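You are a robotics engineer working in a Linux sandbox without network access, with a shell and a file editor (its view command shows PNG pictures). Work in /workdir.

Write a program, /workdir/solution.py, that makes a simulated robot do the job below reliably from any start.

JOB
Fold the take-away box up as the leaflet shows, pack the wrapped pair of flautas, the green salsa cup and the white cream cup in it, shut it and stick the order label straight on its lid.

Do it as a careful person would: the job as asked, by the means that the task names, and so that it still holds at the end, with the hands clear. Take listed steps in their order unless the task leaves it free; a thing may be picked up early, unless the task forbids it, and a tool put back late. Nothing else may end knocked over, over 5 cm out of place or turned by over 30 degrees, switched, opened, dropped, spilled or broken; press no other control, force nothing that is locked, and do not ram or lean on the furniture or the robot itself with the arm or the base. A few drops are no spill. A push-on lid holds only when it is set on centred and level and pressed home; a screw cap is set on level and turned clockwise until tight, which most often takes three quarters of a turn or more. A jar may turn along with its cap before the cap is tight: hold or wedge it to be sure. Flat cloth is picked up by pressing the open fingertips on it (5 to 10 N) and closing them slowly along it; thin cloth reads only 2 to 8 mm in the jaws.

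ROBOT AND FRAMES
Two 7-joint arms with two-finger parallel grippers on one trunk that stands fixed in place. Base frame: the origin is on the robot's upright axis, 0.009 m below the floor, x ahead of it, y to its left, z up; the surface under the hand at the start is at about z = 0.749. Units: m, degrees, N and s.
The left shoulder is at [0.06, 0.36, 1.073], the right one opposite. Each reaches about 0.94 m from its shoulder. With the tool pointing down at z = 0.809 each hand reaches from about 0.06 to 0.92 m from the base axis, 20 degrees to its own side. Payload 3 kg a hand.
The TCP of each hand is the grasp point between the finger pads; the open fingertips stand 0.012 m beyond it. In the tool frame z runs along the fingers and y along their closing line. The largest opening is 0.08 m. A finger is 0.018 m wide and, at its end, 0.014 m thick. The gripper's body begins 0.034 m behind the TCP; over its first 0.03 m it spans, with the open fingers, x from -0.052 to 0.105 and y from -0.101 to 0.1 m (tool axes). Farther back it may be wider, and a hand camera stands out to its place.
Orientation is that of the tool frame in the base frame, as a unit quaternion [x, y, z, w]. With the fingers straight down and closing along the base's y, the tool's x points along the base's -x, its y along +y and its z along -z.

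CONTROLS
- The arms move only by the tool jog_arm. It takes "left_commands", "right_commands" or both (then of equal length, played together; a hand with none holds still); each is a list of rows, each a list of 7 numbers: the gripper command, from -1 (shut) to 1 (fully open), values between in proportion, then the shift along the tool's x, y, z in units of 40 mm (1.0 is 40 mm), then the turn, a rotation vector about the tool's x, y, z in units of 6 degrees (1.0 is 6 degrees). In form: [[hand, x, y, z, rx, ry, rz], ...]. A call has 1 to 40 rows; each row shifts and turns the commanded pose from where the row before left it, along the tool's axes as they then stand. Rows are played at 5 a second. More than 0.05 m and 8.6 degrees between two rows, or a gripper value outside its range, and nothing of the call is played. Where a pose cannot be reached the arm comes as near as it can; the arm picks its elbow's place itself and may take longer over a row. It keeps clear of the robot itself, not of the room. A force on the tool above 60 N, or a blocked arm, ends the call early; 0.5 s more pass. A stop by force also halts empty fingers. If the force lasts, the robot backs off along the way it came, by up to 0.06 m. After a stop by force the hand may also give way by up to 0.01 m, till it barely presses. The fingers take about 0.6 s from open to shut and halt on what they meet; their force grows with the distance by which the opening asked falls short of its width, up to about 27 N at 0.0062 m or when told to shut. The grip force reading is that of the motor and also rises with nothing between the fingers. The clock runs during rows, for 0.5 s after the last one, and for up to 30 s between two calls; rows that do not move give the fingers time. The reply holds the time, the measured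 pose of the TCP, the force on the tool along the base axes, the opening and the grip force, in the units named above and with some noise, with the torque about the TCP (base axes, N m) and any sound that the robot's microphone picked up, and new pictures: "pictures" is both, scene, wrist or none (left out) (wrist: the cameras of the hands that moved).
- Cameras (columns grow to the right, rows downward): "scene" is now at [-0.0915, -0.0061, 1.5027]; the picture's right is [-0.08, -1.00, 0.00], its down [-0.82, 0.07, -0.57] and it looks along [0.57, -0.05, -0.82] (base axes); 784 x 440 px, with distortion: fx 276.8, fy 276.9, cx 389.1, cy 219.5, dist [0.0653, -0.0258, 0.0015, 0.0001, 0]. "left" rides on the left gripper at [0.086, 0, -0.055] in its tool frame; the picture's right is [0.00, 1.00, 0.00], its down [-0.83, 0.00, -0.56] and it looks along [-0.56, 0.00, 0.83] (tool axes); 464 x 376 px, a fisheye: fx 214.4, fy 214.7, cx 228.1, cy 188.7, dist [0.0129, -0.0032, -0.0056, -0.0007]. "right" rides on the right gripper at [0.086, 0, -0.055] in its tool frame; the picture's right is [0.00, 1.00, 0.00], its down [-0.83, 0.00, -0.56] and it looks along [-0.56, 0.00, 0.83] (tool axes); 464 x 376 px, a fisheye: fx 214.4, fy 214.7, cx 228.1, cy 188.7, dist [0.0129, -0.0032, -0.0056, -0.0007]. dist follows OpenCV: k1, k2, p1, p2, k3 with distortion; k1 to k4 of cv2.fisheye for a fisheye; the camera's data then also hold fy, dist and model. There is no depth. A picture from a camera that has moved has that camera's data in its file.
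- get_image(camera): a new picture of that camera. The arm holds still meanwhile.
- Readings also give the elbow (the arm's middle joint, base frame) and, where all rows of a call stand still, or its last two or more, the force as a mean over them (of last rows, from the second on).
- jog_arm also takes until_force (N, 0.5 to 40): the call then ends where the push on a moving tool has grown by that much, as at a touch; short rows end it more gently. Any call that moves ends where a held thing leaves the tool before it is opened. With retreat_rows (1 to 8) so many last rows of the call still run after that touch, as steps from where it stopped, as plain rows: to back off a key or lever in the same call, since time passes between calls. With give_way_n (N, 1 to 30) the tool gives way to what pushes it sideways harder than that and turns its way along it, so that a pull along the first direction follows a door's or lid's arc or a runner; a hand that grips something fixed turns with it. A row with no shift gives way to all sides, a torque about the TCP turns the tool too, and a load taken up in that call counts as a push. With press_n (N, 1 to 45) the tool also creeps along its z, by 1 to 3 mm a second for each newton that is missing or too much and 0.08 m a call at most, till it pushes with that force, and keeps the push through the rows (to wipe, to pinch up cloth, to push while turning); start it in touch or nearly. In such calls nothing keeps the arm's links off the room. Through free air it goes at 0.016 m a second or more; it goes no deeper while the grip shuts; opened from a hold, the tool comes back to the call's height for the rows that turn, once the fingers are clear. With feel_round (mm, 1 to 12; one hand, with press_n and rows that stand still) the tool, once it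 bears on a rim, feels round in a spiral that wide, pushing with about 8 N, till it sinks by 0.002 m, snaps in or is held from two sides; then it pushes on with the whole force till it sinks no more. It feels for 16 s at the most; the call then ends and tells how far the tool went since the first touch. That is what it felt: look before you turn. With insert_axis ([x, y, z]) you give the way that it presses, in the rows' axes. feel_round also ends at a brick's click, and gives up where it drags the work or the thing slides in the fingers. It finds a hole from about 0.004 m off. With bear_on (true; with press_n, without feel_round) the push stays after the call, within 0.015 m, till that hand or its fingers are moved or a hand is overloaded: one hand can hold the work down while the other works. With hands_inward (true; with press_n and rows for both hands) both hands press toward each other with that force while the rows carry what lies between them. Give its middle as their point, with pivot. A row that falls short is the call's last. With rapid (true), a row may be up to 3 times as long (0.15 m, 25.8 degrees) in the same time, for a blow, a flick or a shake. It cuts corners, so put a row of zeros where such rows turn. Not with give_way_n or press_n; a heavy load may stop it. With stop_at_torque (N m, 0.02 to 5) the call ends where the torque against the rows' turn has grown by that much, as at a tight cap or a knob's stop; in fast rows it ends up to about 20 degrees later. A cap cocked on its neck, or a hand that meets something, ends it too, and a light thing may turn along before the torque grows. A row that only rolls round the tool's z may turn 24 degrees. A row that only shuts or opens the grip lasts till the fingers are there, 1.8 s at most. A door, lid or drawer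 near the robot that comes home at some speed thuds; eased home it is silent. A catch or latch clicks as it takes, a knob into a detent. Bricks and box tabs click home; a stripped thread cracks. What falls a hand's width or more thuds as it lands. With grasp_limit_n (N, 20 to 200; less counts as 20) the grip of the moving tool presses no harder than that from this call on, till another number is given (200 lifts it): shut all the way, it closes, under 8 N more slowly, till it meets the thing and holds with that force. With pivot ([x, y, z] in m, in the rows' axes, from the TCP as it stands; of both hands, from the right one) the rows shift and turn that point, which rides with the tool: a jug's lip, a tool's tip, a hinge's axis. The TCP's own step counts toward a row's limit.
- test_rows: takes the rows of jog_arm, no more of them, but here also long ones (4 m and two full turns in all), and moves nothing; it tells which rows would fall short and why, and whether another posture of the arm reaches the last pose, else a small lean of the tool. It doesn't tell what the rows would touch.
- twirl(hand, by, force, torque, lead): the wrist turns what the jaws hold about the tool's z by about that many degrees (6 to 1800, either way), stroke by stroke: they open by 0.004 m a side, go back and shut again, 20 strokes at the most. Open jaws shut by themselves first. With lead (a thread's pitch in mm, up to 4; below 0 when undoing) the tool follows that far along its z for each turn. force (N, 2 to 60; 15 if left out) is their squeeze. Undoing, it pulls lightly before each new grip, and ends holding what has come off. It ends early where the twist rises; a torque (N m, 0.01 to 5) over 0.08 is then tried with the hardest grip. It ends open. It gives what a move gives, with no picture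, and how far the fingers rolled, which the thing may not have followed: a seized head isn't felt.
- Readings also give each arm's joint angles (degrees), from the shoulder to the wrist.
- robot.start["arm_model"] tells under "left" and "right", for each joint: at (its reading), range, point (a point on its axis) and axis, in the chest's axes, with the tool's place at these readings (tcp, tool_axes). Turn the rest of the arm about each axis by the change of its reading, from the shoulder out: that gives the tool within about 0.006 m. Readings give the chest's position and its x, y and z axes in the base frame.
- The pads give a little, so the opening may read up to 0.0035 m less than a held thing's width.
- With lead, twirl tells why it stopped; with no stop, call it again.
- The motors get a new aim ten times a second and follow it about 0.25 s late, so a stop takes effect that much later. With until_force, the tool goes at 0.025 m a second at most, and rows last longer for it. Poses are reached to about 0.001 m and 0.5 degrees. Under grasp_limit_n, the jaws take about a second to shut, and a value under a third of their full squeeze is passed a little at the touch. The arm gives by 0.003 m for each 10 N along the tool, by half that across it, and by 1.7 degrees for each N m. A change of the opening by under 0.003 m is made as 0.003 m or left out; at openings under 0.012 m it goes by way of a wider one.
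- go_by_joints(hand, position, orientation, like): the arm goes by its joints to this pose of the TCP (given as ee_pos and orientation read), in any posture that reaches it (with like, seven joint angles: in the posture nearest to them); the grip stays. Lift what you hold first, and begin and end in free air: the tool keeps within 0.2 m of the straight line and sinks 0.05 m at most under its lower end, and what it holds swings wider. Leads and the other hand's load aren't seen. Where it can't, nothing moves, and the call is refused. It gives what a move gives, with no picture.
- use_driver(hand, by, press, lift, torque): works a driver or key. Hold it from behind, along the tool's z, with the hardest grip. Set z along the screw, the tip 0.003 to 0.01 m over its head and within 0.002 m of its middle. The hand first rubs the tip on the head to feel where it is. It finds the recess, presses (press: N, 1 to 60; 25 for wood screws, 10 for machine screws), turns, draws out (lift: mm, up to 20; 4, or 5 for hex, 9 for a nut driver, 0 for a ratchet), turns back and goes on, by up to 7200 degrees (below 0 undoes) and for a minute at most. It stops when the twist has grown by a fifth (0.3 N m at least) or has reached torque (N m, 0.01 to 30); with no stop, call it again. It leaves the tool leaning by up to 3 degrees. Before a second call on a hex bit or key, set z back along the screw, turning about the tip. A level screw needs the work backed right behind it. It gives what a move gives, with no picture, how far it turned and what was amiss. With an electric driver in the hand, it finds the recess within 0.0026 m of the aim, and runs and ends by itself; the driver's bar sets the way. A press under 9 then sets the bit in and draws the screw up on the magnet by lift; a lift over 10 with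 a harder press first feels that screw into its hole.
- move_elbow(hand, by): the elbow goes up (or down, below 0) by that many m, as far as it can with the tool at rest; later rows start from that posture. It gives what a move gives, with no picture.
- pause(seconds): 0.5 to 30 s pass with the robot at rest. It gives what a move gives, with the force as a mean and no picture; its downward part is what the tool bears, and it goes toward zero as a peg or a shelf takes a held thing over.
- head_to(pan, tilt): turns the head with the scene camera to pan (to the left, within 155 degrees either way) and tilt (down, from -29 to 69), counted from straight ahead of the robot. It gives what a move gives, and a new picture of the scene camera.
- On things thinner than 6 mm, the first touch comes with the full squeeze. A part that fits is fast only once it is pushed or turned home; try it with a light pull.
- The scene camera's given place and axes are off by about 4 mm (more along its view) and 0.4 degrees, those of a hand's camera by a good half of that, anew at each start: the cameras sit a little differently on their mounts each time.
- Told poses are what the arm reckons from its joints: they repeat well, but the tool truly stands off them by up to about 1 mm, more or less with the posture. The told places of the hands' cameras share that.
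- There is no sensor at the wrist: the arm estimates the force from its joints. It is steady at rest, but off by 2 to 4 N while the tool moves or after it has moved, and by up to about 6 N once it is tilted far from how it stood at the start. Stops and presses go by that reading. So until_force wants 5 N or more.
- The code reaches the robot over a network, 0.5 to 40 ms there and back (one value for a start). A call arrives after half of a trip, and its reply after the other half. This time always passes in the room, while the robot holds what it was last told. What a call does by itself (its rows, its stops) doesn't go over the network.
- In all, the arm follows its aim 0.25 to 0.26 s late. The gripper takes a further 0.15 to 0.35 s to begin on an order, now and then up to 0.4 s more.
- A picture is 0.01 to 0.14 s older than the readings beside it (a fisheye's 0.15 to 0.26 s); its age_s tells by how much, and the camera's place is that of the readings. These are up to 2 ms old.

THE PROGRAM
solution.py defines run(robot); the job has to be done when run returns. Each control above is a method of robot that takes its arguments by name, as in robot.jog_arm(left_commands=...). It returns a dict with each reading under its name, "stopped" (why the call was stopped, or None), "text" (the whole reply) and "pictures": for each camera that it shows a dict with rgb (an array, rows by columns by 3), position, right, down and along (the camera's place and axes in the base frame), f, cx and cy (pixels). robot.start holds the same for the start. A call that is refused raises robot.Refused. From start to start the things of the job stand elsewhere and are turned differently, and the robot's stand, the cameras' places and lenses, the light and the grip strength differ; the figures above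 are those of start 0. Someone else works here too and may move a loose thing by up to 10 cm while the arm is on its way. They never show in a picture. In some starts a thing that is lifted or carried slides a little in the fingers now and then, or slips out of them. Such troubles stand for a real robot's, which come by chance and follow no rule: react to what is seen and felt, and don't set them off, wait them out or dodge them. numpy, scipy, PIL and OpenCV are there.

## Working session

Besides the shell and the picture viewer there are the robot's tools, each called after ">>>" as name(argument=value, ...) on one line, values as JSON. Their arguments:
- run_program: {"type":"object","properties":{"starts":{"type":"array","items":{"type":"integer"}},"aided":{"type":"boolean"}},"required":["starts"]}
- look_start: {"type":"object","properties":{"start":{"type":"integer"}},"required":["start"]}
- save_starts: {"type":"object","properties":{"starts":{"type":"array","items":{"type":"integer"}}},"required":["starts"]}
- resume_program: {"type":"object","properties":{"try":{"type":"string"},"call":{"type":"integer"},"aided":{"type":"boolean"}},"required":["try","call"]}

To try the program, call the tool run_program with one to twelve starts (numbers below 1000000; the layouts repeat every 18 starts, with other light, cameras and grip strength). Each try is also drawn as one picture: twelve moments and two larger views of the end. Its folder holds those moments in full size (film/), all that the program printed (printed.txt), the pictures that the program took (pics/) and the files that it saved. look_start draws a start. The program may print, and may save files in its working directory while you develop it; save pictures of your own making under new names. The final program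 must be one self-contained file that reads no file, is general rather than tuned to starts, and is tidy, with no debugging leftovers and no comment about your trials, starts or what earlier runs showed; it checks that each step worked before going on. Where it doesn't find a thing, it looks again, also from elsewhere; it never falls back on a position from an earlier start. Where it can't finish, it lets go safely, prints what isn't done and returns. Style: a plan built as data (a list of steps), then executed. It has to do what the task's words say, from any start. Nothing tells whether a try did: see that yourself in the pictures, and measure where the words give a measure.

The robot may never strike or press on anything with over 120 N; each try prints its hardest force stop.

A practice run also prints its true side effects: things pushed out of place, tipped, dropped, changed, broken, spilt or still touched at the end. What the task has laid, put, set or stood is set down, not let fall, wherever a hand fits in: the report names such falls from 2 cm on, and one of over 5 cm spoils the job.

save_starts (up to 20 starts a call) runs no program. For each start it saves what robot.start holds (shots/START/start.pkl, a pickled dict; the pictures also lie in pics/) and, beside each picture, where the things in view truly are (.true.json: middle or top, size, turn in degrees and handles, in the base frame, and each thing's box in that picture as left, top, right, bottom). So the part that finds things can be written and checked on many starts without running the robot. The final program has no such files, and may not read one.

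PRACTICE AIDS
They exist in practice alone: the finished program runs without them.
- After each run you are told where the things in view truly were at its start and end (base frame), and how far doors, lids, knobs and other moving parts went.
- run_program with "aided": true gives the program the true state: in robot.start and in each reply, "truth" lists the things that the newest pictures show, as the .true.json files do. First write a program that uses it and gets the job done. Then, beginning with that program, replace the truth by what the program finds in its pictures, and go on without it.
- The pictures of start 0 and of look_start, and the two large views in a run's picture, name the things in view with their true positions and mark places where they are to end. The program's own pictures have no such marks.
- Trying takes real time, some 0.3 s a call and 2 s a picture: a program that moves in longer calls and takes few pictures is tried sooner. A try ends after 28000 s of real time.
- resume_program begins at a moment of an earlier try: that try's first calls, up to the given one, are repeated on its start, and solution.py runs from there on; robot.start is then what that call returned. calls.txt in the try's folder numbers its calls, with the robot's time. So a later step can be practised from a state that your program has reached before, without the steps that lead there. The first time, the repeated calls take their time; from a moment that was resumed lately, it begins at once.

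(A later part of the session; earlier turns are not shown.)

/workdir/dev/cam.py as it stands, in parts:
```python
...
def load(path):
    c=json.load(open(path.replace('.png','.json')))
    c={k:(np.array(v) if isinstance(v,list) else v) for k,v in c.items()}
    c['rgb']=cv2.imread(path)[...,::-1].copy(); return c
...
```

```bash
cd /workdir && sed -n 1,130p src/g_job.py && sed -n 445,610p src/g_job.py
```

```text
# ---------------------------------------------------------------- the work

Load = namedtuple('Load', 'width grip spot')


def both(*aims):
    return {side: list(aims) for side in NAME}


def need(condition, trouble):
    if not condition:
        raise Trouble(trouble)


class Job:
    """The steps of the job. Each raises Trouble where it did not work."""

    def __init__(self, robot):
        self.robot = robot
        self.arms = Arms(robot)
        self.eyes = Eyes(robot, self.arms)
        self.gauge_views, self.edge, self.work_x = [], None, None
        self.holder = None  # the side whose hand holds the box
        self.load = None  # the food in the left hand
        self.slips = 0  # how many times the food at hand slid out of the fingers
        self.label_slip = 0, 0  # how far the held label lies ahead and is turned

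    def move(self, paths, frame=None, **options):
        return self.arms.move({side: [aim.on(side) for aim in aims] for side, aims in paths.items()},
                              frame or self.eyes.box, **options)

    def hand(self, side, frame=None):
        return lambda *aims, **options: self.move({side: aims}, frame, **options)

    def stand_by(self, side, *aims):
        """Takes a free hand through open air to where it waits or looks."""
        self.hand(side)(*aims)
        self.arms.untwist(side)

    def here(self, side):
        """The hand's aim in the box frame, written for the right hand."""
        aim, box = self.arms.aim[side], self.eyes.box
        return Aim(box.from_base(aim.at((0, 0, 0))), rz(-box.yaw) @ aim.attitude, aim.opening).on(side)

    def see_box(self, sides, *loose):
        """Measures the box with the cameras of these free hands; where that fails, again from higher up."""
        cameras = [NAME[side] for side in sides]
        try:
            return self.eyes.find_box(self.eyes.look(*cameras), *loose)
        except Trouble:
            aims = {side: self.arms.aim[side] for side in sides}
            self.arms.move({side: [aim.but((0, 0, 80))] for side, aim in aims.items()}, speed=120)
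            views = self.eyes.look(*cameras, 'scene')
            return self.eyes.find_box(views, *loose)

    def box_moved(self, *sides):
        """Checks that the box still stands where it was, and follows it if not."""
        known = self.eyes.box
        if self.see_box(sides) > 6:
            return True
        self.eyes.box = known
        return False

    def search(self, side, places, height, find, what):
        """Looks down on one place after the other, till find gives something for the views and the place."""
        for place in places:
            self.arms.move({side: [looking_at(side, place, self.eyes.box.origin[2] + height)]})
            self.arms.untwist(side)
            found = find(self.eyes.look(NAME[side]), place)
            if found is not None:
                return found
        raise Trouble(f'the {what} is not to be seen')

    def holds(self, side, least, most, what):
        """Checks a grip by its width, and limits its force till the hand opens again."""
        need(least < self.arms.width(side) < most, f'the {NAME[side]} hand does not hold {what}')
        if self.arms.squeeze(side) > HOLDING_FORCE + 3:
            self.hand(side)(self.here(side), grasp_limit_n=HOLDING_FORCE)

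    def pinch(self, side, aim, what):
        """Grips a single card. The jaws first set it straight, since a plain shut halts on slanted card."""
        for openings in ((3.2,), (12, 4.2), (12, 3.2)):
            for opening in openings:
                self.hand(side)(aim.but(opening=opening), wait=4)
            self.hand(side)(aim.but(opening=0), wait=1)
            if self.arms.width(side) < 3.6:
                break
        self.holds(side, 1.5, 5, what)

    def roomy_place(self, x, left_reach, right_reach, y=-20.0):
        """The box's frame at that x, as near y as the board and the label feeder allow."""
        board, feeder = rim(self.eyes.board), rim(self.eyes.label.to_base(FEEDER))
        most = np.min(board[:, 1] - np.interp(board[:, 0] - x, *left_reach))
        least = np.max(feeder[:, 1] + np.interp(feeder[:, 0] - x, *right_reach))
        spare = np.clip((most - least) / 2, 0, 15)
        return Frame(x, min(max(y, least + spare), most - spare), self.eyes.box.origin[2], 0)

    def carry(self, side, left_reach, right_reach):
        """Takes the held box to where the next work has room. It is lifted a little, or its contents would wander."""
        hand, grip = self.hand(side), self.here(side)
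        hand(grip.but((0, 0, 2.5)))
        self.eyes.box = self.roomy_place(self.work_x, left_reach, right_reach)
        hand(grip.but((0, 0, 2.5)), speed=60)
        hand(grip)

    def back_off(self):
        """The hands that don't hold the box draw back along their fingers and rise."""
        clear = (self.eyes.box.origin[2] if self.eyes.box else 0) + 150
        for side in NAME:
            aim = self.arms.aim[side]
            if side != self.holder and aim.place[2] < clear:
                out = aim.but(back=50)
                self.arms.move({side: [out, out.but((0, 0, max(clear - out.place[2], 0)))]}, speed=80)

    def give_up(self):
        """Sets down what is carried, opens the hands and takes them clear."""
        if self.load:
            self.back_off()
            hand, grip = self.hand(LEFT, self.load.spot), self.load.grip
            hand(upright(0, 0, 120, grip), upright(0, 0, 40, grip), speed=100)
            hand(upright(0, 0, 2, grip), speed=15, until_force=6)
        self.holder = self.load = None
        self.arms.move({side: [aim.but(opening=min(self.arms.width(side) + 20, 80))] for side, aim in self.arms.aim.items()},
                       wait=4)
        self.back_off()

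    # ---- the flat blank

            hand(upright(-30, -70, 130, 0, 90))
            hand(upright(-30, -70, 63, 0, 90), speed=25, wait=3, until_force=25)
            hand(upright(-30, -70, 130, 0, 90), speed=40)
        need(self.eyes.creases['lid'] > 80, 'the lid does not stay shut')

    # ---- the food

    def see_food(self, name, views, place, reach=190):
        """Finds a piece of food near a place, on the board or beside it."""
        eyes, table = self.eyes, self.eyes.box.origin[2]
        frame = eyes.find_food(views, name, (*place[:2], table + BOARD), reach)
        if frame and cv2.pointPolygonTest(np.float32(eyes.board[:, :2]), frame.origin[:2].tolist(), True) < -15:
            frame = eyes.find_food(views, name, (*frame.origin[:2], table), 20)
        eyes.food[name] = frame or eyes.food[name]
        return frame

    def see_packed(self, name, u, v, reach):
        """Looks for a piece of food near that place in the box. Gives its place there."""
        eyes = self.eyes
        for aim in (upright(-10, 0, 115, 80, 90), upright(0, 0, 130, 80))[::1 if name == FLAUTAS else -1]:
            self.hand(LEFT)(aim, speed=150)
            frame = eyes.find_food(eyes.look('left'), name, eyes.box.to_base((u, v, CARD)), reach)
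            if frame:
                return eyes.box.from_base(frame.origin)
        return None

    def grip_yaw(self, name):
        food = self.eyes.food
        if name == FLAUTAS:
            return wrap(food[name].yaw + 60, 180) - 60
        others = np.array([frame.origin for other, frame in food.items() if other != name] + [self.eyes.box.origin])

        def room(yaw):
            fingers = Frame(*food[name].origin, yaw).to_base([(0, -50, 0), (0, 50, 0)])
            return min(np.linalg.norm(fingers[:, None] - others, axis=2).min(), 65) - abs(yaw + 30) / 20

        return max(range(-120, 61, 10), key=room)

    def hover_over(self, name, opening):
        """Comes down over a piece of food, following it if it is moved. Gives the views of it where it lies."""
        def all_food(views, place):
            return {other: self.see_food(other, views, place) for other in eyes.food}[name]

        eyes, heights, views = self.eyes, [110, 40], []
        places = [eyes.food[name].origin, eyes.box.to_base((0, 200, 0)), *round_about(eyes.board.mean(0))]
        self.search(LEFT, places, 190, all_food, name)
        for _ in range(8):
            old = eyes.food[name]
            self.hand(LEFT, Frame(*old.origin, self.grip_yaw(name)))(upright(0, 0, heights[0], opening), speed=140)
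            views += eyes.look('left')
            new = self.see_food(name, views[-1:], old.origin, 130)
            need(new, f'the {name} is no longer to be seen')
            moved = np.linalg.norm(new.origin - old.origin) + abs(wrap(new.yaw - old.yaw, 180)) / 2
            views = views if moved < 5 else views[-1:]
            heights = heights[1:] if moved < (20 if heights[0] > 50 else 5) else heights
            if not heights:
                return views
        raise Trouble(f'the {name} does not lie still')

    def reach_round(self, name, width, height):
        """Lowers the open fingers on both sides of a piece of food. Gives the frame of that grip."""
        spot = Frame(*self.eyes.food[name].origin, lean_and_yaw(self.arms.aim[LEFT].attitude, LEFT)[1])
        hand = self.hand(LEFT, spot)
        hand(upright(0, 0, 36, width + 17), wait=1)
        need(not hand(upright(0, 0, height, width + 17), speed=25, until_force=8), f'a finger landed beside the {name}')
        return spot

    def pick_flautas(self):
        self.hover_over(FLAUTAS, 70)
        spot, grip = self.reach_round(FLAUTAS, FLAUTAS_WIDTH, 8), FLAUTAS_WIDTH - (2 if self.slips < 2 else 4)
        hand = self.hand(LEFT, spot)
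        hand(upright(0, 0, 8, grip), wait=4)
        self.load = Load(FLAUTAS_WIDTH, grip, spot)
        hand(upright(0, 0, 20, grip), speed=30)
        hand(upright(0, 0, 100, grip), speed=100)

    def pick_cup(self, name):
        """The thin cup is not squeezed: the fingers close round its narrow foot, and it hangs by its rim."""
        width = self.eyes.measure_cup(self.hover_over(name, 80), self.eyes.food[name])
        spot = self.reach_round(name, width, 8)
        hand, grip = self.hand(LEFT, spot), round(width - 2.9 - min(self.slips, 2))
        hand(upright(0, 0, -10, width + 17), speed=10, until_force=6)
        spot.origin[2] = self.arms.measured(LEFT).place[2]
        hand(upright(0, 0, 1, width + 8), wait=2)
        hand(upright(0, 0, 1, grip), wait=4)
        self.load = Load(width, grip, spot)
        hand(upright(0, 0, 9, grip), speed=20)
        hand(upright(0, 0, 105, grip), speed=100)
        if self.eyes.find_food(self.eyes.look('left'), name, spot.origin, 15):
            hand(upright(0, 0, 36, grip), speed=100)
            hand(upright(0, 0, 36, 80), wait=3)
            self.load, self.slips = None, self.slips + 1
            raise Trouble(f'the {name} did not come along')

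    def pack_flautas(self):
        """Lays the flautas midway between the side walls, since the lid's wings have to pass their ends."""
        def held(u, v, z):
            return Aim((u, v, z), rz(90) @ rx(-8), grip)

        if not self.load:
            self.pick_flautas()
        eyes, hand, (width, grip, _) = self.eyes, self.hand(LEFT), self.load
        hand(held(-30, -170, 115), held(-20, 0, 110), speed=150)
        need(not self.box_moved(RIGHT), 'the box has been moved')
        slip = eyes.find_held_flautas(eyes.look('left'), Frame(*eyes.box.to_base((-20, 0, 115)), eyes.box.yaw))
        if slip is None:
            self.load, self.slips = None, self.slips + 1
            raise Trouble('the flautas are not in the fingers')
        hand(held(0, slip, 72), held(0, slip, 38), speed=60)
        hand(held(0, slip, 26), speed=20)
        self.load = None
        hand(held(0, slip, 26).but(opening=width + 8), wait=4)
        hand(held(-4, slip, 80).but(opening=width + 8), speed=80)
        need(self.see_packed(FLAUTAS, 0, 0, 50) is not None, 'the flautas are not in the box')
        del eyes.food[FLAUTAS]
        self.slips = 0

    def push_flautas(self):
        """A finger pushes the flautas to the back wall, while the right hand holds the box down."""
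        left, right = self.hand(LEFT), self.hand(RIGHT)
        self.stand_by(RIGHT, ASIDE)
        self.see_box([RIGHT])
        place = self.see_packed(FLAUTAS, 0, 0, 50)
        need(place is not None, 'the flautas are not in the box')
        v = -np.clip(place[1], -20, 30)
        right(on_side_wall(130).but((0, -70, 0)), on_side_wall(80))
        right(on_side_wall(56), speed=15, until_force=8)
        right(self.here(RIGHT).but((0, 0, -2)), wait=1)
        left(upright(-90, v, 90, 80, 90), speed=120)
        left(upright(-90, v, 30, 80, 90), speed=70)
        left(upright(-90, v, 20, 80, 90), upright(-46, v, 20, 80, 90), speed=30)
        left(upright(-56, v, 20, 80, 90), upright(-56, v, 100, 80, 90), speed=80)
        self.stand_by(RIGHT, on_side_wall(90), on_side_wall(130).but((0, -70, 0)), ASIDE)
        self.see_box([RIGHT])
        place = self.see_packed(FLAUTAS, 20, 0, 50)
        need(place is not None and place[0] > 24, 'the flautas leave no room for the cups')
        left(upright(-30, -200, 150, 80, 90))

    def pack_cup(self, name, v):
        """The hand leans a little as it sets the cup down, so that its palm clears the side wall."""
        if not self.load:
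            self.pick_cup(name)
        hand, (width, grip, _) = self.hand(LEFT), self.load
        down = Aim((-24, v + 4 * np.sign(v), 12.5), rx(9 * np.sign(v)), grip)
        hand(upright(-30, -200, 108, grip), upright(-24, v, 100, grip), speed=150)
        need(not self.box_moved(RIGHT), 'the box has been moved')
        hand(upright(-24, v, 40, grip), speed=60)
        hand(down, speed=20, until_force=8)
        down = self.here(LEFT)
        need(down.place[2] < 20, f'something is in the way of the {name}')
        self.load = None
        hand(down.but(opening=width + 7), wait=4)
        hand(down.but((0, 0, 28), opening=width + 7), speed=50)
        if name == SALSA:  # it is pushed on to the right, to make room for the other cup
            hand(upright(-24, -26, 40, 13), speed=60, wait=2)
            hand(upright(-24, -26, 22, 13), upright(-24, 61 - width, 22, 13), speed=35)
            hand(upright(-24, -10, 22, 13), upright(-24, -10, 50, 13), speed=60)
            v = 81 - width / 2
        hand(self.here(LEFT).but((0, 0, 60)), speed=100)
        need(self.see_packed(name, -24, -v, 24) is not None, f'the {name} is not in the box')
        del self.eyes.food[name]
        hand(upright(-30, -200, 150, 80))

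    # ---- the label

    def take_label(self):
```

```bash
cd /workdir && sed -n 95,238p src/b_motion.py && cat src/h_plan.py
```

```text
        """How far a point 60 mm from the origin may move on the way to the other frame."""
        return np.linalg.norm(self.origin - other.origin) + 60 * abs(sin(self.yaw - other.yaw))

    def aim(self, aim):
        return Aim(self.to_base(aim.place), rz(self.yaw) @ aim.attitude, aim.opening, aim.point)


BASE = Frame(0, 0, 0, 0)


def lean_and_yaw(attitude, side):
    """Splits an attitude into a lean and a yaw within the wrist's range on that side."""
    up = attitude[:, 2]
    axis = np.array([-up[1], up[0], 0.0])
    lean = axis * np.arctan2(np.hypot(*up[:2]), up[2]) / max(np.hypot(*up[:2]), 1e-9)
    rest = Rotation.from_rotvec(-lean).as_matrix() @ attitude
    return lean, wrap(np.degrees(np.arctan2(rest[1, 0], rest[0, 0])) + 45 * side) - 45 * side


def row(start, end):
    """The jog row that leads from one aim to the next."""
    shift = (end.at((0, 0, -TIP)) - start.at((0, 0, -TIP))) @ start.axes
    return [end.opening / 40 - 1, *(shift / 40), *(turn_between(start.axes, end.axes) / 6)]


def between(side, start, end, count, ease=False):
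    """So many evenly spaced aims from start to end. With ease the opening changes evenly too."""
    (lean0, yaw0), (lean1, yaw1) = lean_and_yaw(start.attitude, side), lean_and_yaw(end.attitude, side)
    origin, opening = start.at(end.point), start.opening if ease else end.opening
    return [Aim(origin + share * (end.place - origin),
                Rotation.from_rotvec(lean0 + share * (lean1 - lean0)).as_matrix() @ rz(yaw0 + share * (yaw1 - yaw0)),
                opening + share * (end.opening - opening), end.point) for share in np.arange(1, count + 1) / count]


def row_count(side, start, end, speed, ease):
    way = max(np.linalg.norm(end.place - start.at(end.point)), ease * abs(end.opening - start.opening))
    count = max(1, int(np.ceil(way / (speed / 5))))
    while True:
        aims = [start] + between(side, start, end, count)
        rows = np.array([row(a, b) for a, b in zip(aims, aims[1:])])
        if np.linalg.norm(rows[:, 1:4], axis=1).max() < 1.15 and np.linalg.norm(rows[:, 4:], axis=1).max() < 1.35:
            return count
        count += 1


class Arms:
    """Plays lists of aims as rows, and keeps the commanded poses and the last readings."""

    def __init__(self, robot):
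        self.robot = robot
        self.reading = robot.start
        self.clicks = 0
        self.aim = {side: self.measured(side, min(self.width(side), 80.0)) for side in NAME}

    def measured(self, side, opening=None):
        axes = Rotation.from_quat(self.reading[NAME[side] + '_orientation']).as_matrix()
        place = 1000 * np.array(self.reading[NAME[side] + '_ee_pos']) + TIP * axes[:, 2]
        return Aim(place, axes @ DOWN, self.aim[side].opening if opening is None else opening)

    def width(self, side):
        return 1000 * self.reading[NAME[side] + '_gripper_width']

    def squeeze(self, side):
        return self.reading[NAME[side] + '_grasp_force']

    def force(self, side):
        return np.array(self.reading.get(NAME[side] + '_mean force', self.reading[NAME[side] + '_force']))

    def take(self, reply):
        """Keeps a reply's readings and tells why its call was stopped, if it was."""
        self.reading = reply
        self.clicks += sum(line.count('click') for line in reply['text'].splitlines() if line.startswith('heard'))
        return reply['stopped']

    def rest(self, seconds):
        self.take(self.robot.pause(seconds=seconds))

    def steps(self, paths, speed, ease=False):
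        """One aim a row for each hand, so that the hands pass their aims in step."""
        paths = {side: [self.aim[side]] + path for side, path in paths.items()}
        steps = {side: [] for side in paths}
        for i in range(max(map(len, paths.values())) - 1):
            legs = {side: (path[min(i, len(path) - 1)], path[min(i + 1, len(path) - 1)]) for side, path in paths.items()}
            count = max(row_count(side, *leg, speed, ease) for side, leg in legs.items())
            for side, leg in legs.items():
                steps[side] += between(side, *leg, count, ease)
        if ease:  # the fingers lag behind the arm, so they get their orders a row early
            steps = {side: [a.but(opening=b.opening) for a, b in zip(aims, aims[1:] + aims[-1:])]
                     for side, aims in steps.items()}
        return steps

    def arrive(self, side, aims):
        """Notes the commanded pose. Rows are relative, so it is taken from the readings where it may have strayed."""
        aim, now = aims[-1], self.measured(side, aims[-1].opening)
        way, miss = (np.linalg.norm(now.place - other.at((0, 0, 0))) for other in (self.aim[side], aim))
        fell_short = re.search(NAME[side] + ' hand out of reach', self.reading['text'])
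        free = np.linalg.norm(self.force(side)) < 6
        strayed = miss > 1.2 or np.linalg.norm(turn_between(aim.axes, now.axes)) > 0.8
        self.aim[side] = now if strayed and (free and way > 80 or fell_short and (free or miss > 8)) else aim

    def move(self, paths, frame=BASE, speed=240.0, wait=0, ease=False, **options):
        """Leads the hands through their lists of aims. Tells whether a touch ended it."""
        steps = self.steps({side: [frame.aim(aim) for aim in path] for side, path in paths.items()}, speed, ease)
        steps = {side: aims + aims[-1:] * wait for side, aims in steps.items()}
        if all(aims[0].opening for aims in steps.values()):
            options['grasp_limit_n'] = NO_LIMIT
        while any(steps.values()):
            commands = {NAME[side] + '_commands': [row(a, b) for a, b in zip([self.aim[side]] + aims, aims[:40])]
                        for side, aims in steps.items()}
            stop = self.take(self.robot.jog_arm(**commands, **options))
            if not stop:
                for side, aims in steps.items():
                    self.arrive(side, aims[:40])
                steps = {side: aims[40:] for side, aims in steps.items()}
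                continue
            asked, self.aim = self.aim, {side: self.measured(side, min(self.width(side), 80.0)) for side in NAME}
            for side in NAME:
                self.aim[side].opening = steps.get(side, [asked[side]])[-1].opening
            if 'until_force' in options and 'as much as was asked' in stop:
                return True
            if 'left the tool' not in stop:
                raise Trouble(stop)
            # Card that slides between open fingers is reported as lost; the grips are checked by their width.
            done = int(re.search(r'row (\d+)', stop).group(1)) if 'row ' in stop else 40
            rest = {side: steps[side][done:] or steps[side][-1:] if side in steps else [asked[side]] for side in NAME}
            steps = self.steps(rest, max(speed, 60.0))
        return False

    def settle_arm(self, side, aim, like):
        """Takes the hand to an aim by the arm's joints, into a posture like the given one."""
        stop = self.take(self.robot.go_by_joints(
            hand=NAME[side], position=(aim.at((0, 0, -TIP)) / 1000).tolist(),
            orientation=Rotation.from_matrix(aim.axes).as_quat().tolist(), like=like))
        self.aim[side] = self.measured(side)
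        if stop:
            raise Trouble(stop)

    def untwist(self, side):
        """Swings a free arm's elbow back into the upright plane; left alone it wanders into a joint's limit."""
        for _ in range(2):
            shoulder, lift, twist, *rest = map(float, self.reading[NAME[side] + '_joint angles'])
            if abs(twist) > 20:
                with suppress(self.robot.Refused):
                    self.settle_arm(side, self.aim[side], [shoulder + twist, lift, 0.0, *rest])


# ---------------------------------------------------------------- the plan

Step = namedtuple('Step', 'what action arguments tries')


def step(what, action, *arguments, tries=1):
    return Step(what, action, arguments, tries)


PLAN = [
    step('survey the table', Job.survey, tries=2),
    step('slide the flat box to the table edge', Job.slide_to_edge, tries=4),
    step('take the front wall', Job.take_front_wall),
    step('bend the back and front walls up', Job.bend_back_wall),
    step('hold the front wall', Job.hold_front_wall),
    step('fold the right ears', Job.fold_ears, RIGHT, tries=2),
    step('raise the right side', Job.raise_side, RIGHT),
    step('square the right side', Job.square_first_side),
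    step('lock the right side', Job.lock_side, RIGHT, -93.5),
    step('change hands', Job.change_hands),
    step('fold the left ears', Job.fold_ears, LEFT, tries=2),
    step('raise the left side', Job.raise_side, LEFT),
    step('stand the left side', Job.stand_second_side),
    step('lock the left side', Job.lock_side, LEFT, -100),
    step('let go', Job.unclamp, LEFT),
    step('hold the left wall', Job.clamp, LEFT, tries=3),
    step('make room', Job.carry, LEFT, SHUT_BOX, WING_WORK),
    step('fold the right wing', Job.fold_wing, RIGHT, tries=3),
    step('let go', Job.unclamp, LEFT),
    step('hold the right wall', Job.clamp, RIGHT, tries=3),
    step('make room', Job.carry, RIGHT, OVER_BOARD, WALL_GRIP),
    step('fold the left wing', Job.fold_wing, LEFT, tries=3),
    step('make room', Job.carry, RIGHT, PACKING, WALL_GRIP),
    step('fold the tuck flap', Job.fold_tuck),
    step('let go', Job.unclamp, RIGHT),
    step('pack the flautas', Job.pack_flautas, tries=4),
    step('push the flautas to the back', Job.push_flautas, tries=3),
    step('pack the salsa cup', Job.pack_cup, SALSA, 30, tries=4),
    step('pack the cream cup', Job.pack_cup, CREAM, -30, tries=4),
    step('hold the right wall', Job.clamp, RIGHT, tries=3),
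    step('make room', Job.carry, RIGHT, SHUT_BOX, LABEL_WORK),
    step('raise the lid', Job.raise_lid),
    step('shut the lid', Job.shut_lid),
    step('check the lid', Job.check_lid),
    step('take the label', Job.take_label, tries=2),
    step('lay the label', Job.lay_label),
    step('press the label', Job.press_label),
    step('check the lid', Job.check_lid),
]


def perform(job, planned):
    """Tries a step as often as the plan allows. Tells whether it worked."""
    for attempt in range(planned.tries):
        try:
            if attempt:
                job.back_off()
            planned.action(job, *planned.arguments)
            return True
        except (Trouble, job.robot.Refused) as trouble:
            print(f'Trying to {planned.what}: {trouble}')
    return False


def run(robot):
    job = Job(robot)
    for index, planned in enumerate(PLAN):
        if not perform(job, planned):
            print('Not done:', ', '.join(later.what for later in PLAN[index:]))
            perform(job, step('let go', Job.give_up, tries=2))
            return
    print('The box is folded, packed, shut and labelled.')
```

```bash
cd /workdir && ls runs | tail -30 && for d in runs/101* runs/102* runs/104* runs/105* runs/106*; do echo $d; grep -h CURVE $d/printed.txt $d/log.txt 2>/dev/null | awk '!s[$0]++' | cut -c1-330 | head -12; done | head -120
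```

```text
101_start58
101_start63
101_start7
102_start57
102_start63
102_start7
103_start3
104_start54
104_start57
104_start63
104_start7
105_start63
106_start63
107_start63
108_start61
109_start61
110_start61
111_start61
112_start26
112_start30
112_start31
112_start32
112_start33
112_start34
112_start35
112_start54
112_start55
112_start57
112_start63
112_start65
runs/101_start54
CURVE 50 1.2s 50.2/0.5>50.2/0.2 | 1.1s 50.2/0.4>50.2/0.1
CURVE 48 0.9s 48.5/3.1>48.5/2.6 | 1.2s 48.2/4.1>48.2/4.2 | 1.0s 47.3/7.7L>47.3/8.0 | 1.2s 47.3/8.2L>47.3/8.7
CURVE 47 0.9s 48.0/4.6>48.0/4.8 | 1.2s 48.0/5.3>48.0/5.7 | 1.2s 47.8/5.3>47.8/5.5 | 1.2s 47.8/6.0>47.8/5.7
CURVE 46 1.6s 47.3/8.6>47.3/8.1 | 0.9s 47.5/6.4>47.5/7.0 | 1.2s 46.1/18.9>45.6/0.3L
CURVE 48 1.2s 48.0/1.0>48.0/0.8
CURVE 45 0.9s 46.3/6.9>46.3/6.6
CURVE 44 1.1s 45.4/12.2>45.4/12.1
CURVE 48 1.0s 42.2/22.1>48.2/0.2
CURVE 49 0.9s 49.2/0.0>49.2/0.0 | 1.1s 49.2/0.0>49.2/0.0 | 1.1s 49.2/0.1>49.2/0.1 | 1.3s 49.2/0.1>49.2/0.1
CURVE 48 1.1s 48.2/0.0>48.2/0.1
runs/101_start57
CURVE 50 1.2s 50.0/0.3>50.0/0.4 | 0.9s 50.0/0.1>50.0/0.1
CURVE 48 1.3s 47.7/7.7L>47.7/8.0 | 1.3s 48.3/4.2>48.3/4.3 | 1.1s 47.7/6.6L>47.7/7.3 | 1.2s 48.5/4.1>48.5/3.8
CURVE 47 1.2s 47.5/8.9>47.5/9.1 | 1.3s 42.0/24.2L>46.8/0.0 | 1.2s 46.8/0.0>46.8/0.0 | 1.3s 46.8/0.1>46.8/0.1
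CURVE 46 1.2s 46.0/0.1>46.0/0.1 | 1.2s 46.0/0.0>46.0/0.1 | 1.3s 46.0/0.1>46.0/0.0
CURVE 48 1.3s 47.9/0.1>47.9/0.1
CURVE 45 1.2s 45.1/1.4>45.1/0.8
CURVE 44 0.9s 43.3/8.2>43.3/7.9
CURVE 48 1.2s 48.3/0.0>48.3/0.1
CURVE 49 0.9s 49.3/0.0>49.3/0.1 | 0.9s 49.3/0.0>49.3/0.1 | 0.9s 49.3/0.1>49.3/0.1 | 1.0s 49.3/0.0>49.3/0.1
CURVE 48 0.9s 48.3/0.1>48.3/0.0
runs/101_start58
CURVE 50 1.2s 50.1/0.2>50.1/0.3 | 1.0s 50.1/0.1>50.1/0.1
CURVE 48 1.1s 48.9/2.5>49.0/2.5 | 1.3s 48.9/2.5>48.9/2.4 | 1.2s 48.9/2.2>48.9/2.3 | 1.2s 48.9/2.5>48.9/2.6
CURVE 47 1.2s 48.4/4.0>48.4/4.5 | 1.1s 48.6/3.8>48.6/3.8 | 1.3s 48.3/4.2>48.3/4.8 | 1.2s 48.6/3.2>48.6/3.3
CURVE 46 1.0s 47.7/7.3>47.7/7.3 | 1.0s 47.7/6.8>47.7/7.3 | 1.1s 47.7/7.0>47.7/7.0
CURVE 48 1.2s 48.9/2.7>48.9/3.2
CURVE 45 1.1s 47.5/8.3>47.5/8.2
CURVE 44 1.1s 47.0/11.3>47.0/11.3
CURVE 48 1.1s 48.9/2.6>48.9/2.0
CURVE 49 1.3s 49.4/1.3>49.4/1.4 | 1.4s 48.4/4.2>48.4/4.5 | 1.0s 48.4/3.8>48.4/4.0 | 1.0s 48.4/4.0>48.4/3.6
CURVE 48 0.9s 47.7/8.3>45.8/19.6L
runs/101_start63
CURVE 50 1.3s 50.0/0.0>50.0/0.4 | 0.9s 50.0/0.2>50.0/0.2
CURVE 48 1.0s 47.9/3.7L>47.9/4.5 | 1.2s 48.2/2.7>48.2/2.3 | 1.1s 47.5/4.1L>47.5/4.1 | 1.3s 48.2/2.1>48.2/3.0
CURVE 47 1.2s 47.2/6.3L>47.2/6.3 | 1.4s 47.2/5.4>47.2/5.2 | 1.3s 47.2/5.1>47.2/5.0 | 1.1s 41.0/15.1L>46.8/0.1
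CURVE 46 1.2s 45.7/0.0>45.7/0.0 | 1.4s 45.7/0.1>45.7/0.0 | 1.3s 45.7/0.0>45.7/0.0
CURVE 48 1.2s 47.9/0.0>47.9/0.0
CURVE 45 1.2s 44.6/0.0>44.6/0.0
CURVE 44 1.2s 44.3/1.0>44.3/2.1
CURVE 48 1.1s 48.2/0.1>48.2/0.0
CURVE 49 0.9s 49.3/0.0>49.3/0.1 | 1.1s 49.3/0.1>49.3/0.1 | 1.1s 49.3/0.0>49.3/0.0 | 1.0s 49.3/0.0>49.3/0.2
CURVE 48 1.1s 48.2/0.0>48.2/0.1
runs/101_start7
CURVE 50 1.2s 49.9/0.2>49.9/0.4 | 1.1s 50.1/0.1>50.1/0.2
CURVE 48 1.1s 48.4/2.7>48.4/2.0 | 1.1s 47.5/4.6>47.5/4.2 | 1.2s 48.1/2.8L>48.1/2.9 | 1.1s 46.6/9.4L>46.6/9.8
CURVE 47 1.2s 47.5/4.4>47.5/4.5 | 1.2s 47.5/4.5>47.5/4.3 | 1.2s 47.3/5.7>47.3/5.1 | 1.4s 46.6/8.2L>46.6/8.1
CURVE 46 1.2s 46.6/8.2>46.6/8.6 | 1.5s 46.5/4.3L>46.5/5.0 | 1.2s 46.5/4.2>46.5/4.5
CURVE 48 1.0s 46.6/4.4>46.6/4.2
CURVE 45 1.6s 41.4/28.1L>45.3/0.2
CURVE 44 0.9s 44.2/0.3>44.2/0.0
CURVE 48 0.9s 48.3/0.1>48.3/0.0
CURVE 49 0.9s 49.3/0.1>49.3/0.1 | 0.9s 49.3/0.1>49.3/0.1 | 0.9s 49.3/0.1>49.3/0.0 | 1.1s 49.3/0.1>49.3/0.1
CURVE 48 1.1s 48.3/0.2>48.3/0.0
runs/102_start57
CURVE shift 0.5/10 -5.2/24L>-0.4/0 [45] -0.1/1 [43] 0.3/8 0.3/8 0.0/8 0.3/8 -4.4/30L>0.3/0 [41] -0.9/6 -0.9/8 -0.9/8 -0.9/8 -0.9/8 -0.9/8 -0.9/8 -0.9/8
CURVE shift6 -0.9/8 -0.9/7 -0.9/7 -0.9/7 -0.9/8 -0.9/7 -0.9/8 -0.9/8 -0.9/8 -0.9/8 -0.9/8 -0.9/7 -0.9/7 -0.9/7 -0.9/7 -0.9/8
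CURVE right -0.9/7 -0.9/8 -0.9/7 -0.9/7 -1.1/8 0.2/0 [39] -0.1/8L 0.5/4 -0.4/9 0.5/3 -0.4/8L 0.5/4 -0.4/8L 0.5/3 -0.4/9L 0.5/4
CURVE limit -0.1/7 -0.4/8L 0.5/4 0.1/6L -0.6/9L 0.3/4 -0.1/6 -0.4/8L 0.5/4 -0.1/7 -0.4/9L 0.5/4 -0.1/7 -0.4/8L 0.5/4 -0.1/7
CURVE plain -0.4/9L 0.5/4 -0.4/9L 0.5/5 -0.4/8 0.5/5 -0.4/8L 0.5/4 -0.4/8L 0.5/3 -0.4/8 0.5/4 -0.1/7L 0.5/4 0.3/4 -0.4/8L
runs/102_start63
CURVE shift -0.2/0L [45] 0.0/0 [43] -0.9/4 -0.9/4 -0.9/5 -0.9/4 -1.2/4>-0.9/5 -0.9/4 -0.9/5 -0.9/4 -0.9/5 -1.2/5 -0.2/0 [41] 0.0/0 [39] -4.8/20L>0.2/0 [37] 0.4/0 [35]
CURVE shift6 0.3/6L -4.0/23L>-0.1/0 [33] -1.0/6 -1.0/5 -1.0/5L -1.0/5L -1.0/5L -1.0/5L -1.0/5L -1.0/5L -1.0/6L -1.0/5L -1.0/6L -1.0/5L -1.0/5L -1.0/5L
CURVE right -1.0/5L -1.0/5L -1.0/6L -1.0/6L -1.0/6L -1.0/5L -1.0/6 -1.0/6L -1.0/5L -1.0/5 0.1/0 [31] -0.8/6 -0.8/6 -0.8/5 -0.8/5 -0.8/6
CURVE limit 0.0/2L [30] 0.6/4 0.2/5 -2.6/27L>0.2/0 [28] 0.1/3 0.4/2 [27] -0.7/34L>0.0/2 [26] -2.6/29>-3.0/28 -0.4/2 [25] 1.6/0 [23] 0.8/10 1.5/6>1.1/7 1.1/8 1.1/8 1.1/8 1.1/7
CURVE plain 1.1/9 1.1/8 1.1/8 1.1/8 1.1/8 1.1/8 1.1/9 1.1/8 1.1/8 1.1/9 1.1/9 1.1/9 1.1/8 1.1/8 1.1/8 1.1/8
runs/102_start7
CURVE shift 0.9/4 0.7/4 0.5/4 0.5/4 -0.1/6L 0.9/4 0.7/4 0.5/4 0.5/4 0.3/6 -0.1/7L 0.7/4 0.5/4 0.5/4 0.5/5 0.3/6L
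CURVE shift6 0.9/4 0.7/4 0.5/4 0.5/4 0.5/4 0.4/5 -0.1/6L 0.9/3 0.7/4 0.5/4 0.5/4 0.1/0L [45] 0.1/0 [43] 0.0/0 [41] -0.1/0 [39] 0.4/3 [38]
CURVE right 0.5/4 0.5/4 0.1/6L 0.9/4 0.7/4 0.5/4 0.5/4 0.5/5 0.5/4 0.5/5 0.1/7L 0.9/3 0.7/4 0.5/4 0.5/5 0.5/4
CURVE limit 0.5/5 0.5/4 0.5/4 0.5/5 0.5/5 0.5/5 0.5/4 0.5/5 0.5/4 -0.1/7L 0.7/4 0.5/4 0.5/4 0.5/4 0.5/4 0.5/4
CURVE plain 0.5/4 0.5/4 0.2/6 -5.0/23L>-0.2/0 [36] -0.2/0 [34] 0.3/3 -0.4/7L 0.3/3 -0.2/6L 0.3/3 -4.3/26L>0.5/0 [32] 0.5/0 [30] 0.1/7 -3.4/29L>-0.2/0 [28] 0.2/2 [27] -0.6/13L
runs/104_start54
CURVE 47 -2.0/5>-2.0/6 -2.2/6>-2.2/6 -2.2/6>-2.2/6 -2.2/6 -2.2/6 -2.2/6 -2.2/6 -2.2/6 -2.2/7 -2.2/6 -2.2/6 -2.2/6 -2.2/6 -2.2/6 -2.2/6 -2.2/6 -2.2/6 -2.2/6 -2.2/6 -2.2/6
CURVE 48 -1.8/4>-1.8/4 -1.5/4>-1.5/3 -1.8/4>-1.8/4 -1.5/3 -1.8/4 -1.5/3 -1.8/4 -1.5/4
CURVE 46 -3.0/9>-3.0/10 -2.7/8>-2.7/8 -2.7/8>-2.7/7 -2.7/8 -2.7/8 -2.7/8
CURVE 48 -1.5/3>-1.5/3 -1.8/4>-1.8/4
runs/104_start57
CURVE 47 -2.5/9>-2.5/9>-2.3/9 -2.1/7>-2.1/8 -1.9/6>-1.9/6 -3.0/0 -3.0/0 -3.0/0 -3.0/0 -3.0/0 -3.0/0 -3.0/0 -3.0/0 -3.0/0 -3.0/0 -3.0/0 -3.0/0 -3.0/0 -3.0/0 -3.0/0 -3.0/0 -3.0/0
CURVE 48 -1.9/0>-1.9/0 -1.9/0>-1.9/0 -1.9/0>-1.9/0 -1.9/0 -1.9/0 -1.9/0 -1.9/0 -1.9/0
CURVE 46 -4.0/0>-4.0/0 -4.0/0>-4.0/0 -4.0/0>-4.0/0 -4.0/0 -4.0/0 -4.0/0
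CURVE 48 -1.9/0>-1.9/0 -1.9/0>-1.9/0
runs/104_start63
CURVE 47 -3.2/0>-3.2/0 -3.2/0>-3.2/0 -3.2/0>-3.2/0 -3.2/0 -3.2/0 -3.2/0 -3.2/0 -3.2/0 -3.2/0 -3.2/0 -3.2/0 -3.2/0 -3.2/0 -3.2/0 -3.2/0 -3.2/0 -3.2/0 -3.2/0 -3.2/0 -3.2/0
CURVE 48 -2.1/0>-2.1/0 -2.1/0>-2.1/0 -2.1/0>-2.1/0 -2.1/0 -2.1/0 -2.1/0 -2.1/0 -2.1/0
CURVE 46 -3.9/0>-3.9/0 -3.9/0>-3.9/0 -3.9/0>-3.9/0 -3.9/0 -3.9/0 -3.9/0
CURVE 48 -2.1/0>-2.1/0 -2.1/0>-2.1/0
runs/104_start7
CURVE 47 -2.1/4>-2.1/4 -2.5/4>-2.5/4>-2.3/4 -2.5/4>-2.5/4 -2.5/4 -2.9/6 -2.1/4 -2.5/4>-2.3/4 -2.5/4 -2.5/5 -2.6/5 -2.1/4 -2.5/4 -2.5/4 -2.5/4 -2.9/6 -2.1/3 -2.3/4 -2.5/5 -2.5/4 -2.7/5
CURVE 48 -1.6/2>-1.6/2 -1.6/2>-1.6/2 -1.6/2>-0.8/0>-2.0/0 -1.6/3 -1.6/3 -1.6/2 -1.6/3 -1.6/2
CURVE 46 -2.7/6>-2.7/6 -2.7/5>-2.7/6 -2.7/6>-2.7/5 -2.7/6 -2.7/6 -2.7/6
CURVE 48 -1.6/2>-1.6/2 -1.6/2>-1.6/2
runs/105_start63
runs/106_start63
```

```bash
cd /workdir && cat dev/tail2.py && python - <<'E'
import json,glob
for s in range(18):
    f=sorted(glob.glob(f'shots/{s}/pics/*scene*.true.json'))[0]
    t=json.load(open(f))
    t=t if isinstance(t,list) else t.get('things',t)
    for x in (t if isinstance(t,list) else t.values()):
        if 'flaut' in json.dumps(x): print(s,{k:v for k,v in x.items() if k in('name','size')})
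E
```

```text
# ---- dev only
import pickle, base64, copy, traceback
np.set_printoptions(precision=1, suppress=True, linewidth=200)
LOG = open('log.txt', 'w')
CUR = [0, '']
def log(*a): print(*a, file=LOG, flush=True)
def short(n): return ''.join(w[0] for w in n.split()[2:]).upper()
TRUE_NAME = {FLAUTAS: 'wrapped pair of flautas', SALSA: 'green salsa cup', CREAM: 'white cream cup'}
CREASE = {'front': 'FW', 'back': 'BW', 'lid': 'L', 'tuck': 'TF', **{f'{s} {p}': s[0].upper() + c for s in ('left', 'right') for p, c in
          (('front ear', 'FE'), ('back ear', 'BE'), ('wing', 'LW'), ('outer', 'OW'), ('top', 'WT'), ('inner', 'IW'))}}
class Spy:
    def __init__(s, r): s.r = r; s.n = 0; s.T = {}; s.all = {t['name']: t for t in r.start.get('truth', [])}; s.start = r.start; s.Refused = r.Refused; s.fake = type(r).__name__ == 'Fake'
    def __getattr__(s, k):
        def f(**kw):
            s.n += 1; o = getattr(s.r, k)(**kw)
            if k == 'go_by_joints': log('   by joints', kw['hand'], fmt(o[kw['hand'] + '_joint angles']), o['stopped'])
            if k == 'get_image': s.T.update({t['name']: t for t in o.get('truth', [])}); s.all.update(s.T)
            return o
        return f
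def fmt(a): return '[' + ' '.join('%.0f' % x for x in a) + ']'
def true_box(T, near):
    b = T.get('take-away box'); ang = {short(t['name']): t['now'] for t in T.values() if 'now' in t}
    F = None
    if b and b['tilt'] < 5: F = Frame(*1000 * np.array(b['centre'][:2]), near.origin[2], near.yaw + wrap(b['yaw'] + 90 - near.yaw, 180))
    for n, off in (('front wall', (-61.5, 0)), ('back wall', (61.5, 0)), ('right outer wall', (0, -98.3)), ('left outer wall', (0, 98.3))):
        t = T.get('take-away box ' + n)
        if t and not F and not b:
            yaw = near.yaw + wrap(np.degrees(np.arctan2(t['axis'][1], t['axis'][0])) - near.yaw, 90)
            F = Frame(*(1000 * np.array(t['pivot'][:2]) - rz(yaw)[:2, :2] @ off), near.origin[2], yaw)
    l = T.get('take-away box lid')
    if F and l and 'BW' not in ang:
        d = F.from_base(1000 * np.array(l['pivot'])); ang['BW'] = np.degrees(np.arctan2(d[2] - 1.3, d[0] - 61.5))
    for n in ('left', 'right'):
        e = T.get('take-away box %s back ear' % n)
        if F and e and 'BW' not in ang:
            d = F.from_base(1000 * np.array(e['centre'])); ang['BW'] = np.degrees(np.arctan2(d[2] - 1.3, d[0] - 61.5) - np.arctan2(27.5 * sin(e['now']), 30.7))
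    return F, ang
def state_line(T, F):
    if F is None: return ''
    G, ang = true_box(T, F); b = T.get('take-away box'); o = []
    if b: o.append('box%s y%.0f t%s' % (fmt(F.from_base(1000 * np.array(b['centre']))), wrap(b['yaw'] + 90 - F.yaw, 180), b['tilt']))
    elif G: o.append('box~%s y%.0f' % (fmt(F.from_base(G.origin)[:2]), G.yaw - F.yaw))
    o += sorted('%s=%.0f' % kv for kv in ang.items() if abs(kv[1]) > 1.5 and (abs(kv[1] - 90) > 1.5 or kv[0] in ('BW', 'L')))
    for h in 'LR':
        if h + 'WT' in ang and h + 'IW' in ang and 'lock' in CUR[1] and (h == 'L') == ('left' in CUR[1]):
            a = np.cumsum([ang.get(h + 'OW', 90), ang[h + 'WT'], ang[h + 'IW']]); o.append('tab[%.1f %.1f]' % (98.3 + cos(a) @ (63, 6.7, 62.5), 1.3 + sin(a) @ (63, 6.7, 62.5)))
    for k, n in (*TRUE_NAME.items(), ('label', 'order label')):
        t = T.get(n)
        if t and (np.abs(F.from_base(1000 * np.array(t['centre']))[1]) < 120 or t['tilt'] > 3): o.append('%s%s y%.0f t%s' % (k[:5], fmt(F.from_base(1000 * np.array(t['centre']))), wrap(t['yaw'] + 90 - F.yaw, 180), t['tilt']))
    return ' '.join(o)
def run(robot):
    spy = Spy(robot); job = Job(spy); A, E = job.arms, job.eyes; cur = CUR; looks = []
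    if spy.fake: globals()["need"] = lambda *a: None; E.find_held_flautas = lambda *a: 0
    move0, look0, box0, food0, label0, fitl0, gauge0 = A.move, E.look, E.find_box, E.find_food, E.find_label, E.fit_label, E.gauge
    def move(paths, frame=BASE, **kw):
        try: return move0(paths, frame, **kw)
        finally:
            known = ('stops so far', 't:', 'left_', 'right_', 'chest', 'head', 'left joints', 'right joints')
            ex = ' | '.join(l[:200] for l in A.reading['text'].split('\n') if l and not l.startswith(known))
            ex = re.sub(r'the force on the tool changed by as much.*', 'TOUCH', ex); o = []
            for h, p in paths.items():
                a = frame.aim(p[-1]); m = A.measured(h); d = frame.from_base(m.at(a.point)) - p[-1].place; f = A.force(h) @ rz(frame.yaw)
                o.append('%s%s%s w%.1f%s%s' % (NAME[h][0].upper(), fmt(p[-1].place), ' d' + fmt(d) if np.abs(d).max() > 1.6 else '', A.width(h), ' g%.0f' % A.reading[NAME[h] + '_grasp_force'] if A.reading[NAME[h] + '_grasp_force'] > 2 and A.width(h) > 4 else '', ' F' + fmt(f) if np.abs(f).max() > 5 else ''))
                print(h, list(m.place), Rotation.from_matrix(m.axes).as_quat().tolist(), list(A.reading[NAME[h] + '_joint angles']), file=open('joints.txt', 'a'))
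            st = ''
            if cur[0] in VERBOSE and not spy.fake:
                spy.T = {}; spy.get_image(camera=NAME[h]); st = ':: ' + state_line(spy.T, E.box)
            log(' t%.0f' % A.reading['t'], ' '.join(o), ex, st)
    def look(*c):
        spy.T = {}
        if spy.fake: return []
        V = look0(*c); log('   look', len(looks), *c, state_line(spy.T, E.box))
        looks.append(1); hands = {n: vars(A.measured(h, A.width(h))) for h, n in NAME.items()}
        pickle.dump(dict(step=cur[:], pics={v.camera: v.lens for v in V}, hands=hands, T=spy.T, mounts=E.mounts, box=E.box and vars(E.box), creases=E.creases), open('look%03d.pkl' % (len(looks) - 1), 'wb'))
        return V
    def find_box(V, *loose, **kw):
        if spy.fake: E.creases.update({n: E.creases.get(n, 0) for n in loose}); return 0
        old = E.box; oldc = dict(E.creases); G, ang = true_box(spy.T, old)
        try: r = box0(V, *loose, **kw)
        except Trouble as e:
            log('   SIGHT FAILED', e); r = 0
            if 'box' not in TRUST: raise
        log('   box', fmt([*E.box.origin[:2], E.box.yaw]), 'moved %.0f' % r, 'err %s' % np.r_[G.from_base(E.box.origin)[:2], E.box.yaw - G.yaw] if G else '', ' '.join('%s %.0f/%.0f' % (CREASE[n], E.creases.get(n, 0), ang.get(CREASE[n], np.nan)) for n in loose))
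        if 'box' in TRUST:
            E.creases.update({n: ang.get(CREASE[n], oldc.get(n, 0)) for n in loose})
            if not G: E.box = old; r = 0
            elif G.gap(E.box) > 2: E.box = G; r = G.gap(old)
        return r
    def thing(n, z, dy=0):
        t = spy.all.get(n); return t and Frame(*1000 * np.array(t['centre'][:2]), z, t['yaw'] + dy)
    def find_food(V, name, middle, reach, *p):
        G = thing(TRUE_NAME[name], middle[2])
        if G and name != FLAUTAS: G.yaw = 0
        if spy.fake and reach == 15: return None
        if spy.fake: return G if np.linalg.norm(G.origin - middle) < 200 else Frame(*middle, 90)
        F = food0(V, name, middle, reach, *p)
        log('   ' + name, F and fmt([*F.origin[:2], F.yaw]), 'err %s' % np.r_[(F.origin - G.origin)[:2], wrap(F.yaw - G.yaw, 180)] if F and G else '')
        return G if 'food' in TRUST and G and reach != 15 else F
    def label_by(f, z):
        def g(V, *a):
            G = thing('order label', z(*a), 90)
            if spy.fake: return G if 'press' not in cur[1] else a[0]
            F = f(V, *a); log('   label', F and fmt([*F.origin[:2], F.yaw]), 'err %s' % np.r_[(F.origin - G.origin)[:2], wrap(F.yaw - G.yaw, 180)] if F and G else '')
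            return G if 'label' in TRUST and G else F
        return g
    def gauge(V, k):
        if not V: return
        gauge0(V, k); b = spy.all.get('take-away box')
        log('   gauge', np.r_[E.box.origin, E.box.yaw], 'err %s' % np.r_[E.box.origin - 1000 * np.array([*b['centre'][:2], b['foot_top_z'][0]]), wrap(E.box.yaw - b['yaw'] - 90, 180)] if b else '', E.mounts['left'], E.mounts['right'])
    board0 = E.find_board
    def find_board(V, middle, reach=160):
        t = spy.all.get('pink prep board'); G = t and thing('pink prep board', middle[2]).to_base(rectangle(*np.outer(t['size'][:2], (-500, 500)).ravel()))
        if spy.fake: return G
        F = board0(V, middle, reach); log('   board', F is not None and fmt(F.mean(0)), 'err %s' % np.linalg.norm(F[:, None] - G, axis=2).min(1) if t and F is not None else '')
        return G if t and 'food' in TRUST else F
    E.find_board = find_board
    held0 = E.find_held_label
    def find_held_label(V, g):
        if spy.fake: return g
        F = held0(V, g); log('   held', F and np.r_[g.from_base(F.origin)[:2], F.yaw - g.yaw]); return F
    E.find_held_label = find_held_label
    cup0 = E.measure_cup
    def measure_cup(V, F):
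        if spy.fake: return 55
        D = cup0(V, F); t = spy.all.get('green salsa cup'); log('   cup D %.1f' % D, t and 1000 * t['size'][0], len(V)); return D
    E.measure_cup = measure_cup
    A.move, E.look, E.find_box, E.find_food, E.gauge = move, look, find_box, find_food, gauge
    E.find_label, E.fit_label = label_by(label0, lambda m, *r: m[2]), label_by(fitl0, lambda f, *a: f.origin[2])
    enc = lambda o: ('F', vars(o)) if isinstance(o, Frame) else ('A', vars(o)) if isinstance(o, Aim) else {k: enc(v) for k, v in o.items()} if isinstance(o, dict) else [enc(v) for v in o] if isinstance(o, tuple) else o
    def dec(o):
        if isinstance(o, tuple) and isinstance(o[0], str): x = object.__new__({'F': Frame, 'A': Aim}[o[0]]); vars(x).update(o[1]); return x
        return {k: dec(v) for k, v in o.items()} if isinstance(o, dict) else tuple(map(dec, o)) if isinstance(o, list) else o
    parts = lambda: [{k: enc(v) for k, v in vars(o).items() if not callable(v) and k not in ('robot', 'arms', 'eyes', 'reading', 'gauge_views')} for o in (job, A, E)]
    if STATE:
        spy.n, S = pickle.loads(base64.b64decode(STATE))
        for o, s in zip((job, A, E), S): vars(o).update(dec(s))
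    for i, P in list(enumerate(PLAN))[FIRST:LAST + 1]:
        cur[:] = i, P.what; log('== %d %s @%d' % (i, P.what, spy.n)); pickle.dump((spy.n, parts()), open('state%02d.pkl' % i, 'wb'))
        def action(*a):
            try: P.action(*a)
            except Exception as e:
                log('TROUBLE', e if isinstance(e, Trouble) else traceback.format_exc()); look('left', 'right'); raise
        try: ok = perform(job, P._replace(action=action))
        except Exception: ok = False
        if not ok: log('GAVE UP'); return
        if i == 0: log('   edge', job.edge.origin, job.edge.yaw)
    log('END', state_line(spy.all, E.box))
0 {'name': 'wrapped pair of flautas', 'size': [0.132, 0.05, 0.026]}
1 {'name': 'wrapped pair of flautas', 'size': [0.132, 0.05, 0.026]}
2 {'name': 'wrapped pair of flautas', 'size': [0.132, 0.05, 0.026]}
3 {'name': 'wrapped pair of flautas', 'size': [0.132, 0.05, 0.026]}
4 {'name': 'wrapped pair of flautas', 'size': [0.132, 0.05, 0.026]}
5 {'name': 'wrapped pair of flautas', 'size': [0.132, 0.05, 0.026]}
6 {'name': 'wrapped pair of flautas', 'size': [0.132, 0.05, 0.026]}
7 {'name': 'wrapped pair of flautas', 'size': [0.132, 0.05, 0.026]}
8 {'name': 'wrapped pair of flautas', 'size': [0.132, 0.05, 0.026]}
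9 {'name': 'wrapped pair of flautas', 'size': [0.132, 0.05, 0.026]}
10 {'name': 'wrapped pair of flautas', 'size': [0.132, 0.05, 0.026]}
11 {'name': 'wrapped pair of flautas', 'size': [0.132, 0.05, 0.026]}
12 {'name': 'wrapped pair of flautas', 'size': [0.132, 0.05, 0.026]}
13 {'name': 'wrapped pair of flautas', 'size': [0.132, 0.05, 0.026]}
14 {'name': 'wrapped pair of flautas', 'size': [0.132, 0.05, 0.026]}
15 {'name': 'wrapped pair of flautas', 'size': [0.132, 0.05, 0.026]}
16 {'name': 'wrapped pair of flautas', 'size': [0.132, 0.05, 0.026]}
17 {'name': 'wrapped pair of flautas', 'size': [0.132, 0.05, 0.026]}
```

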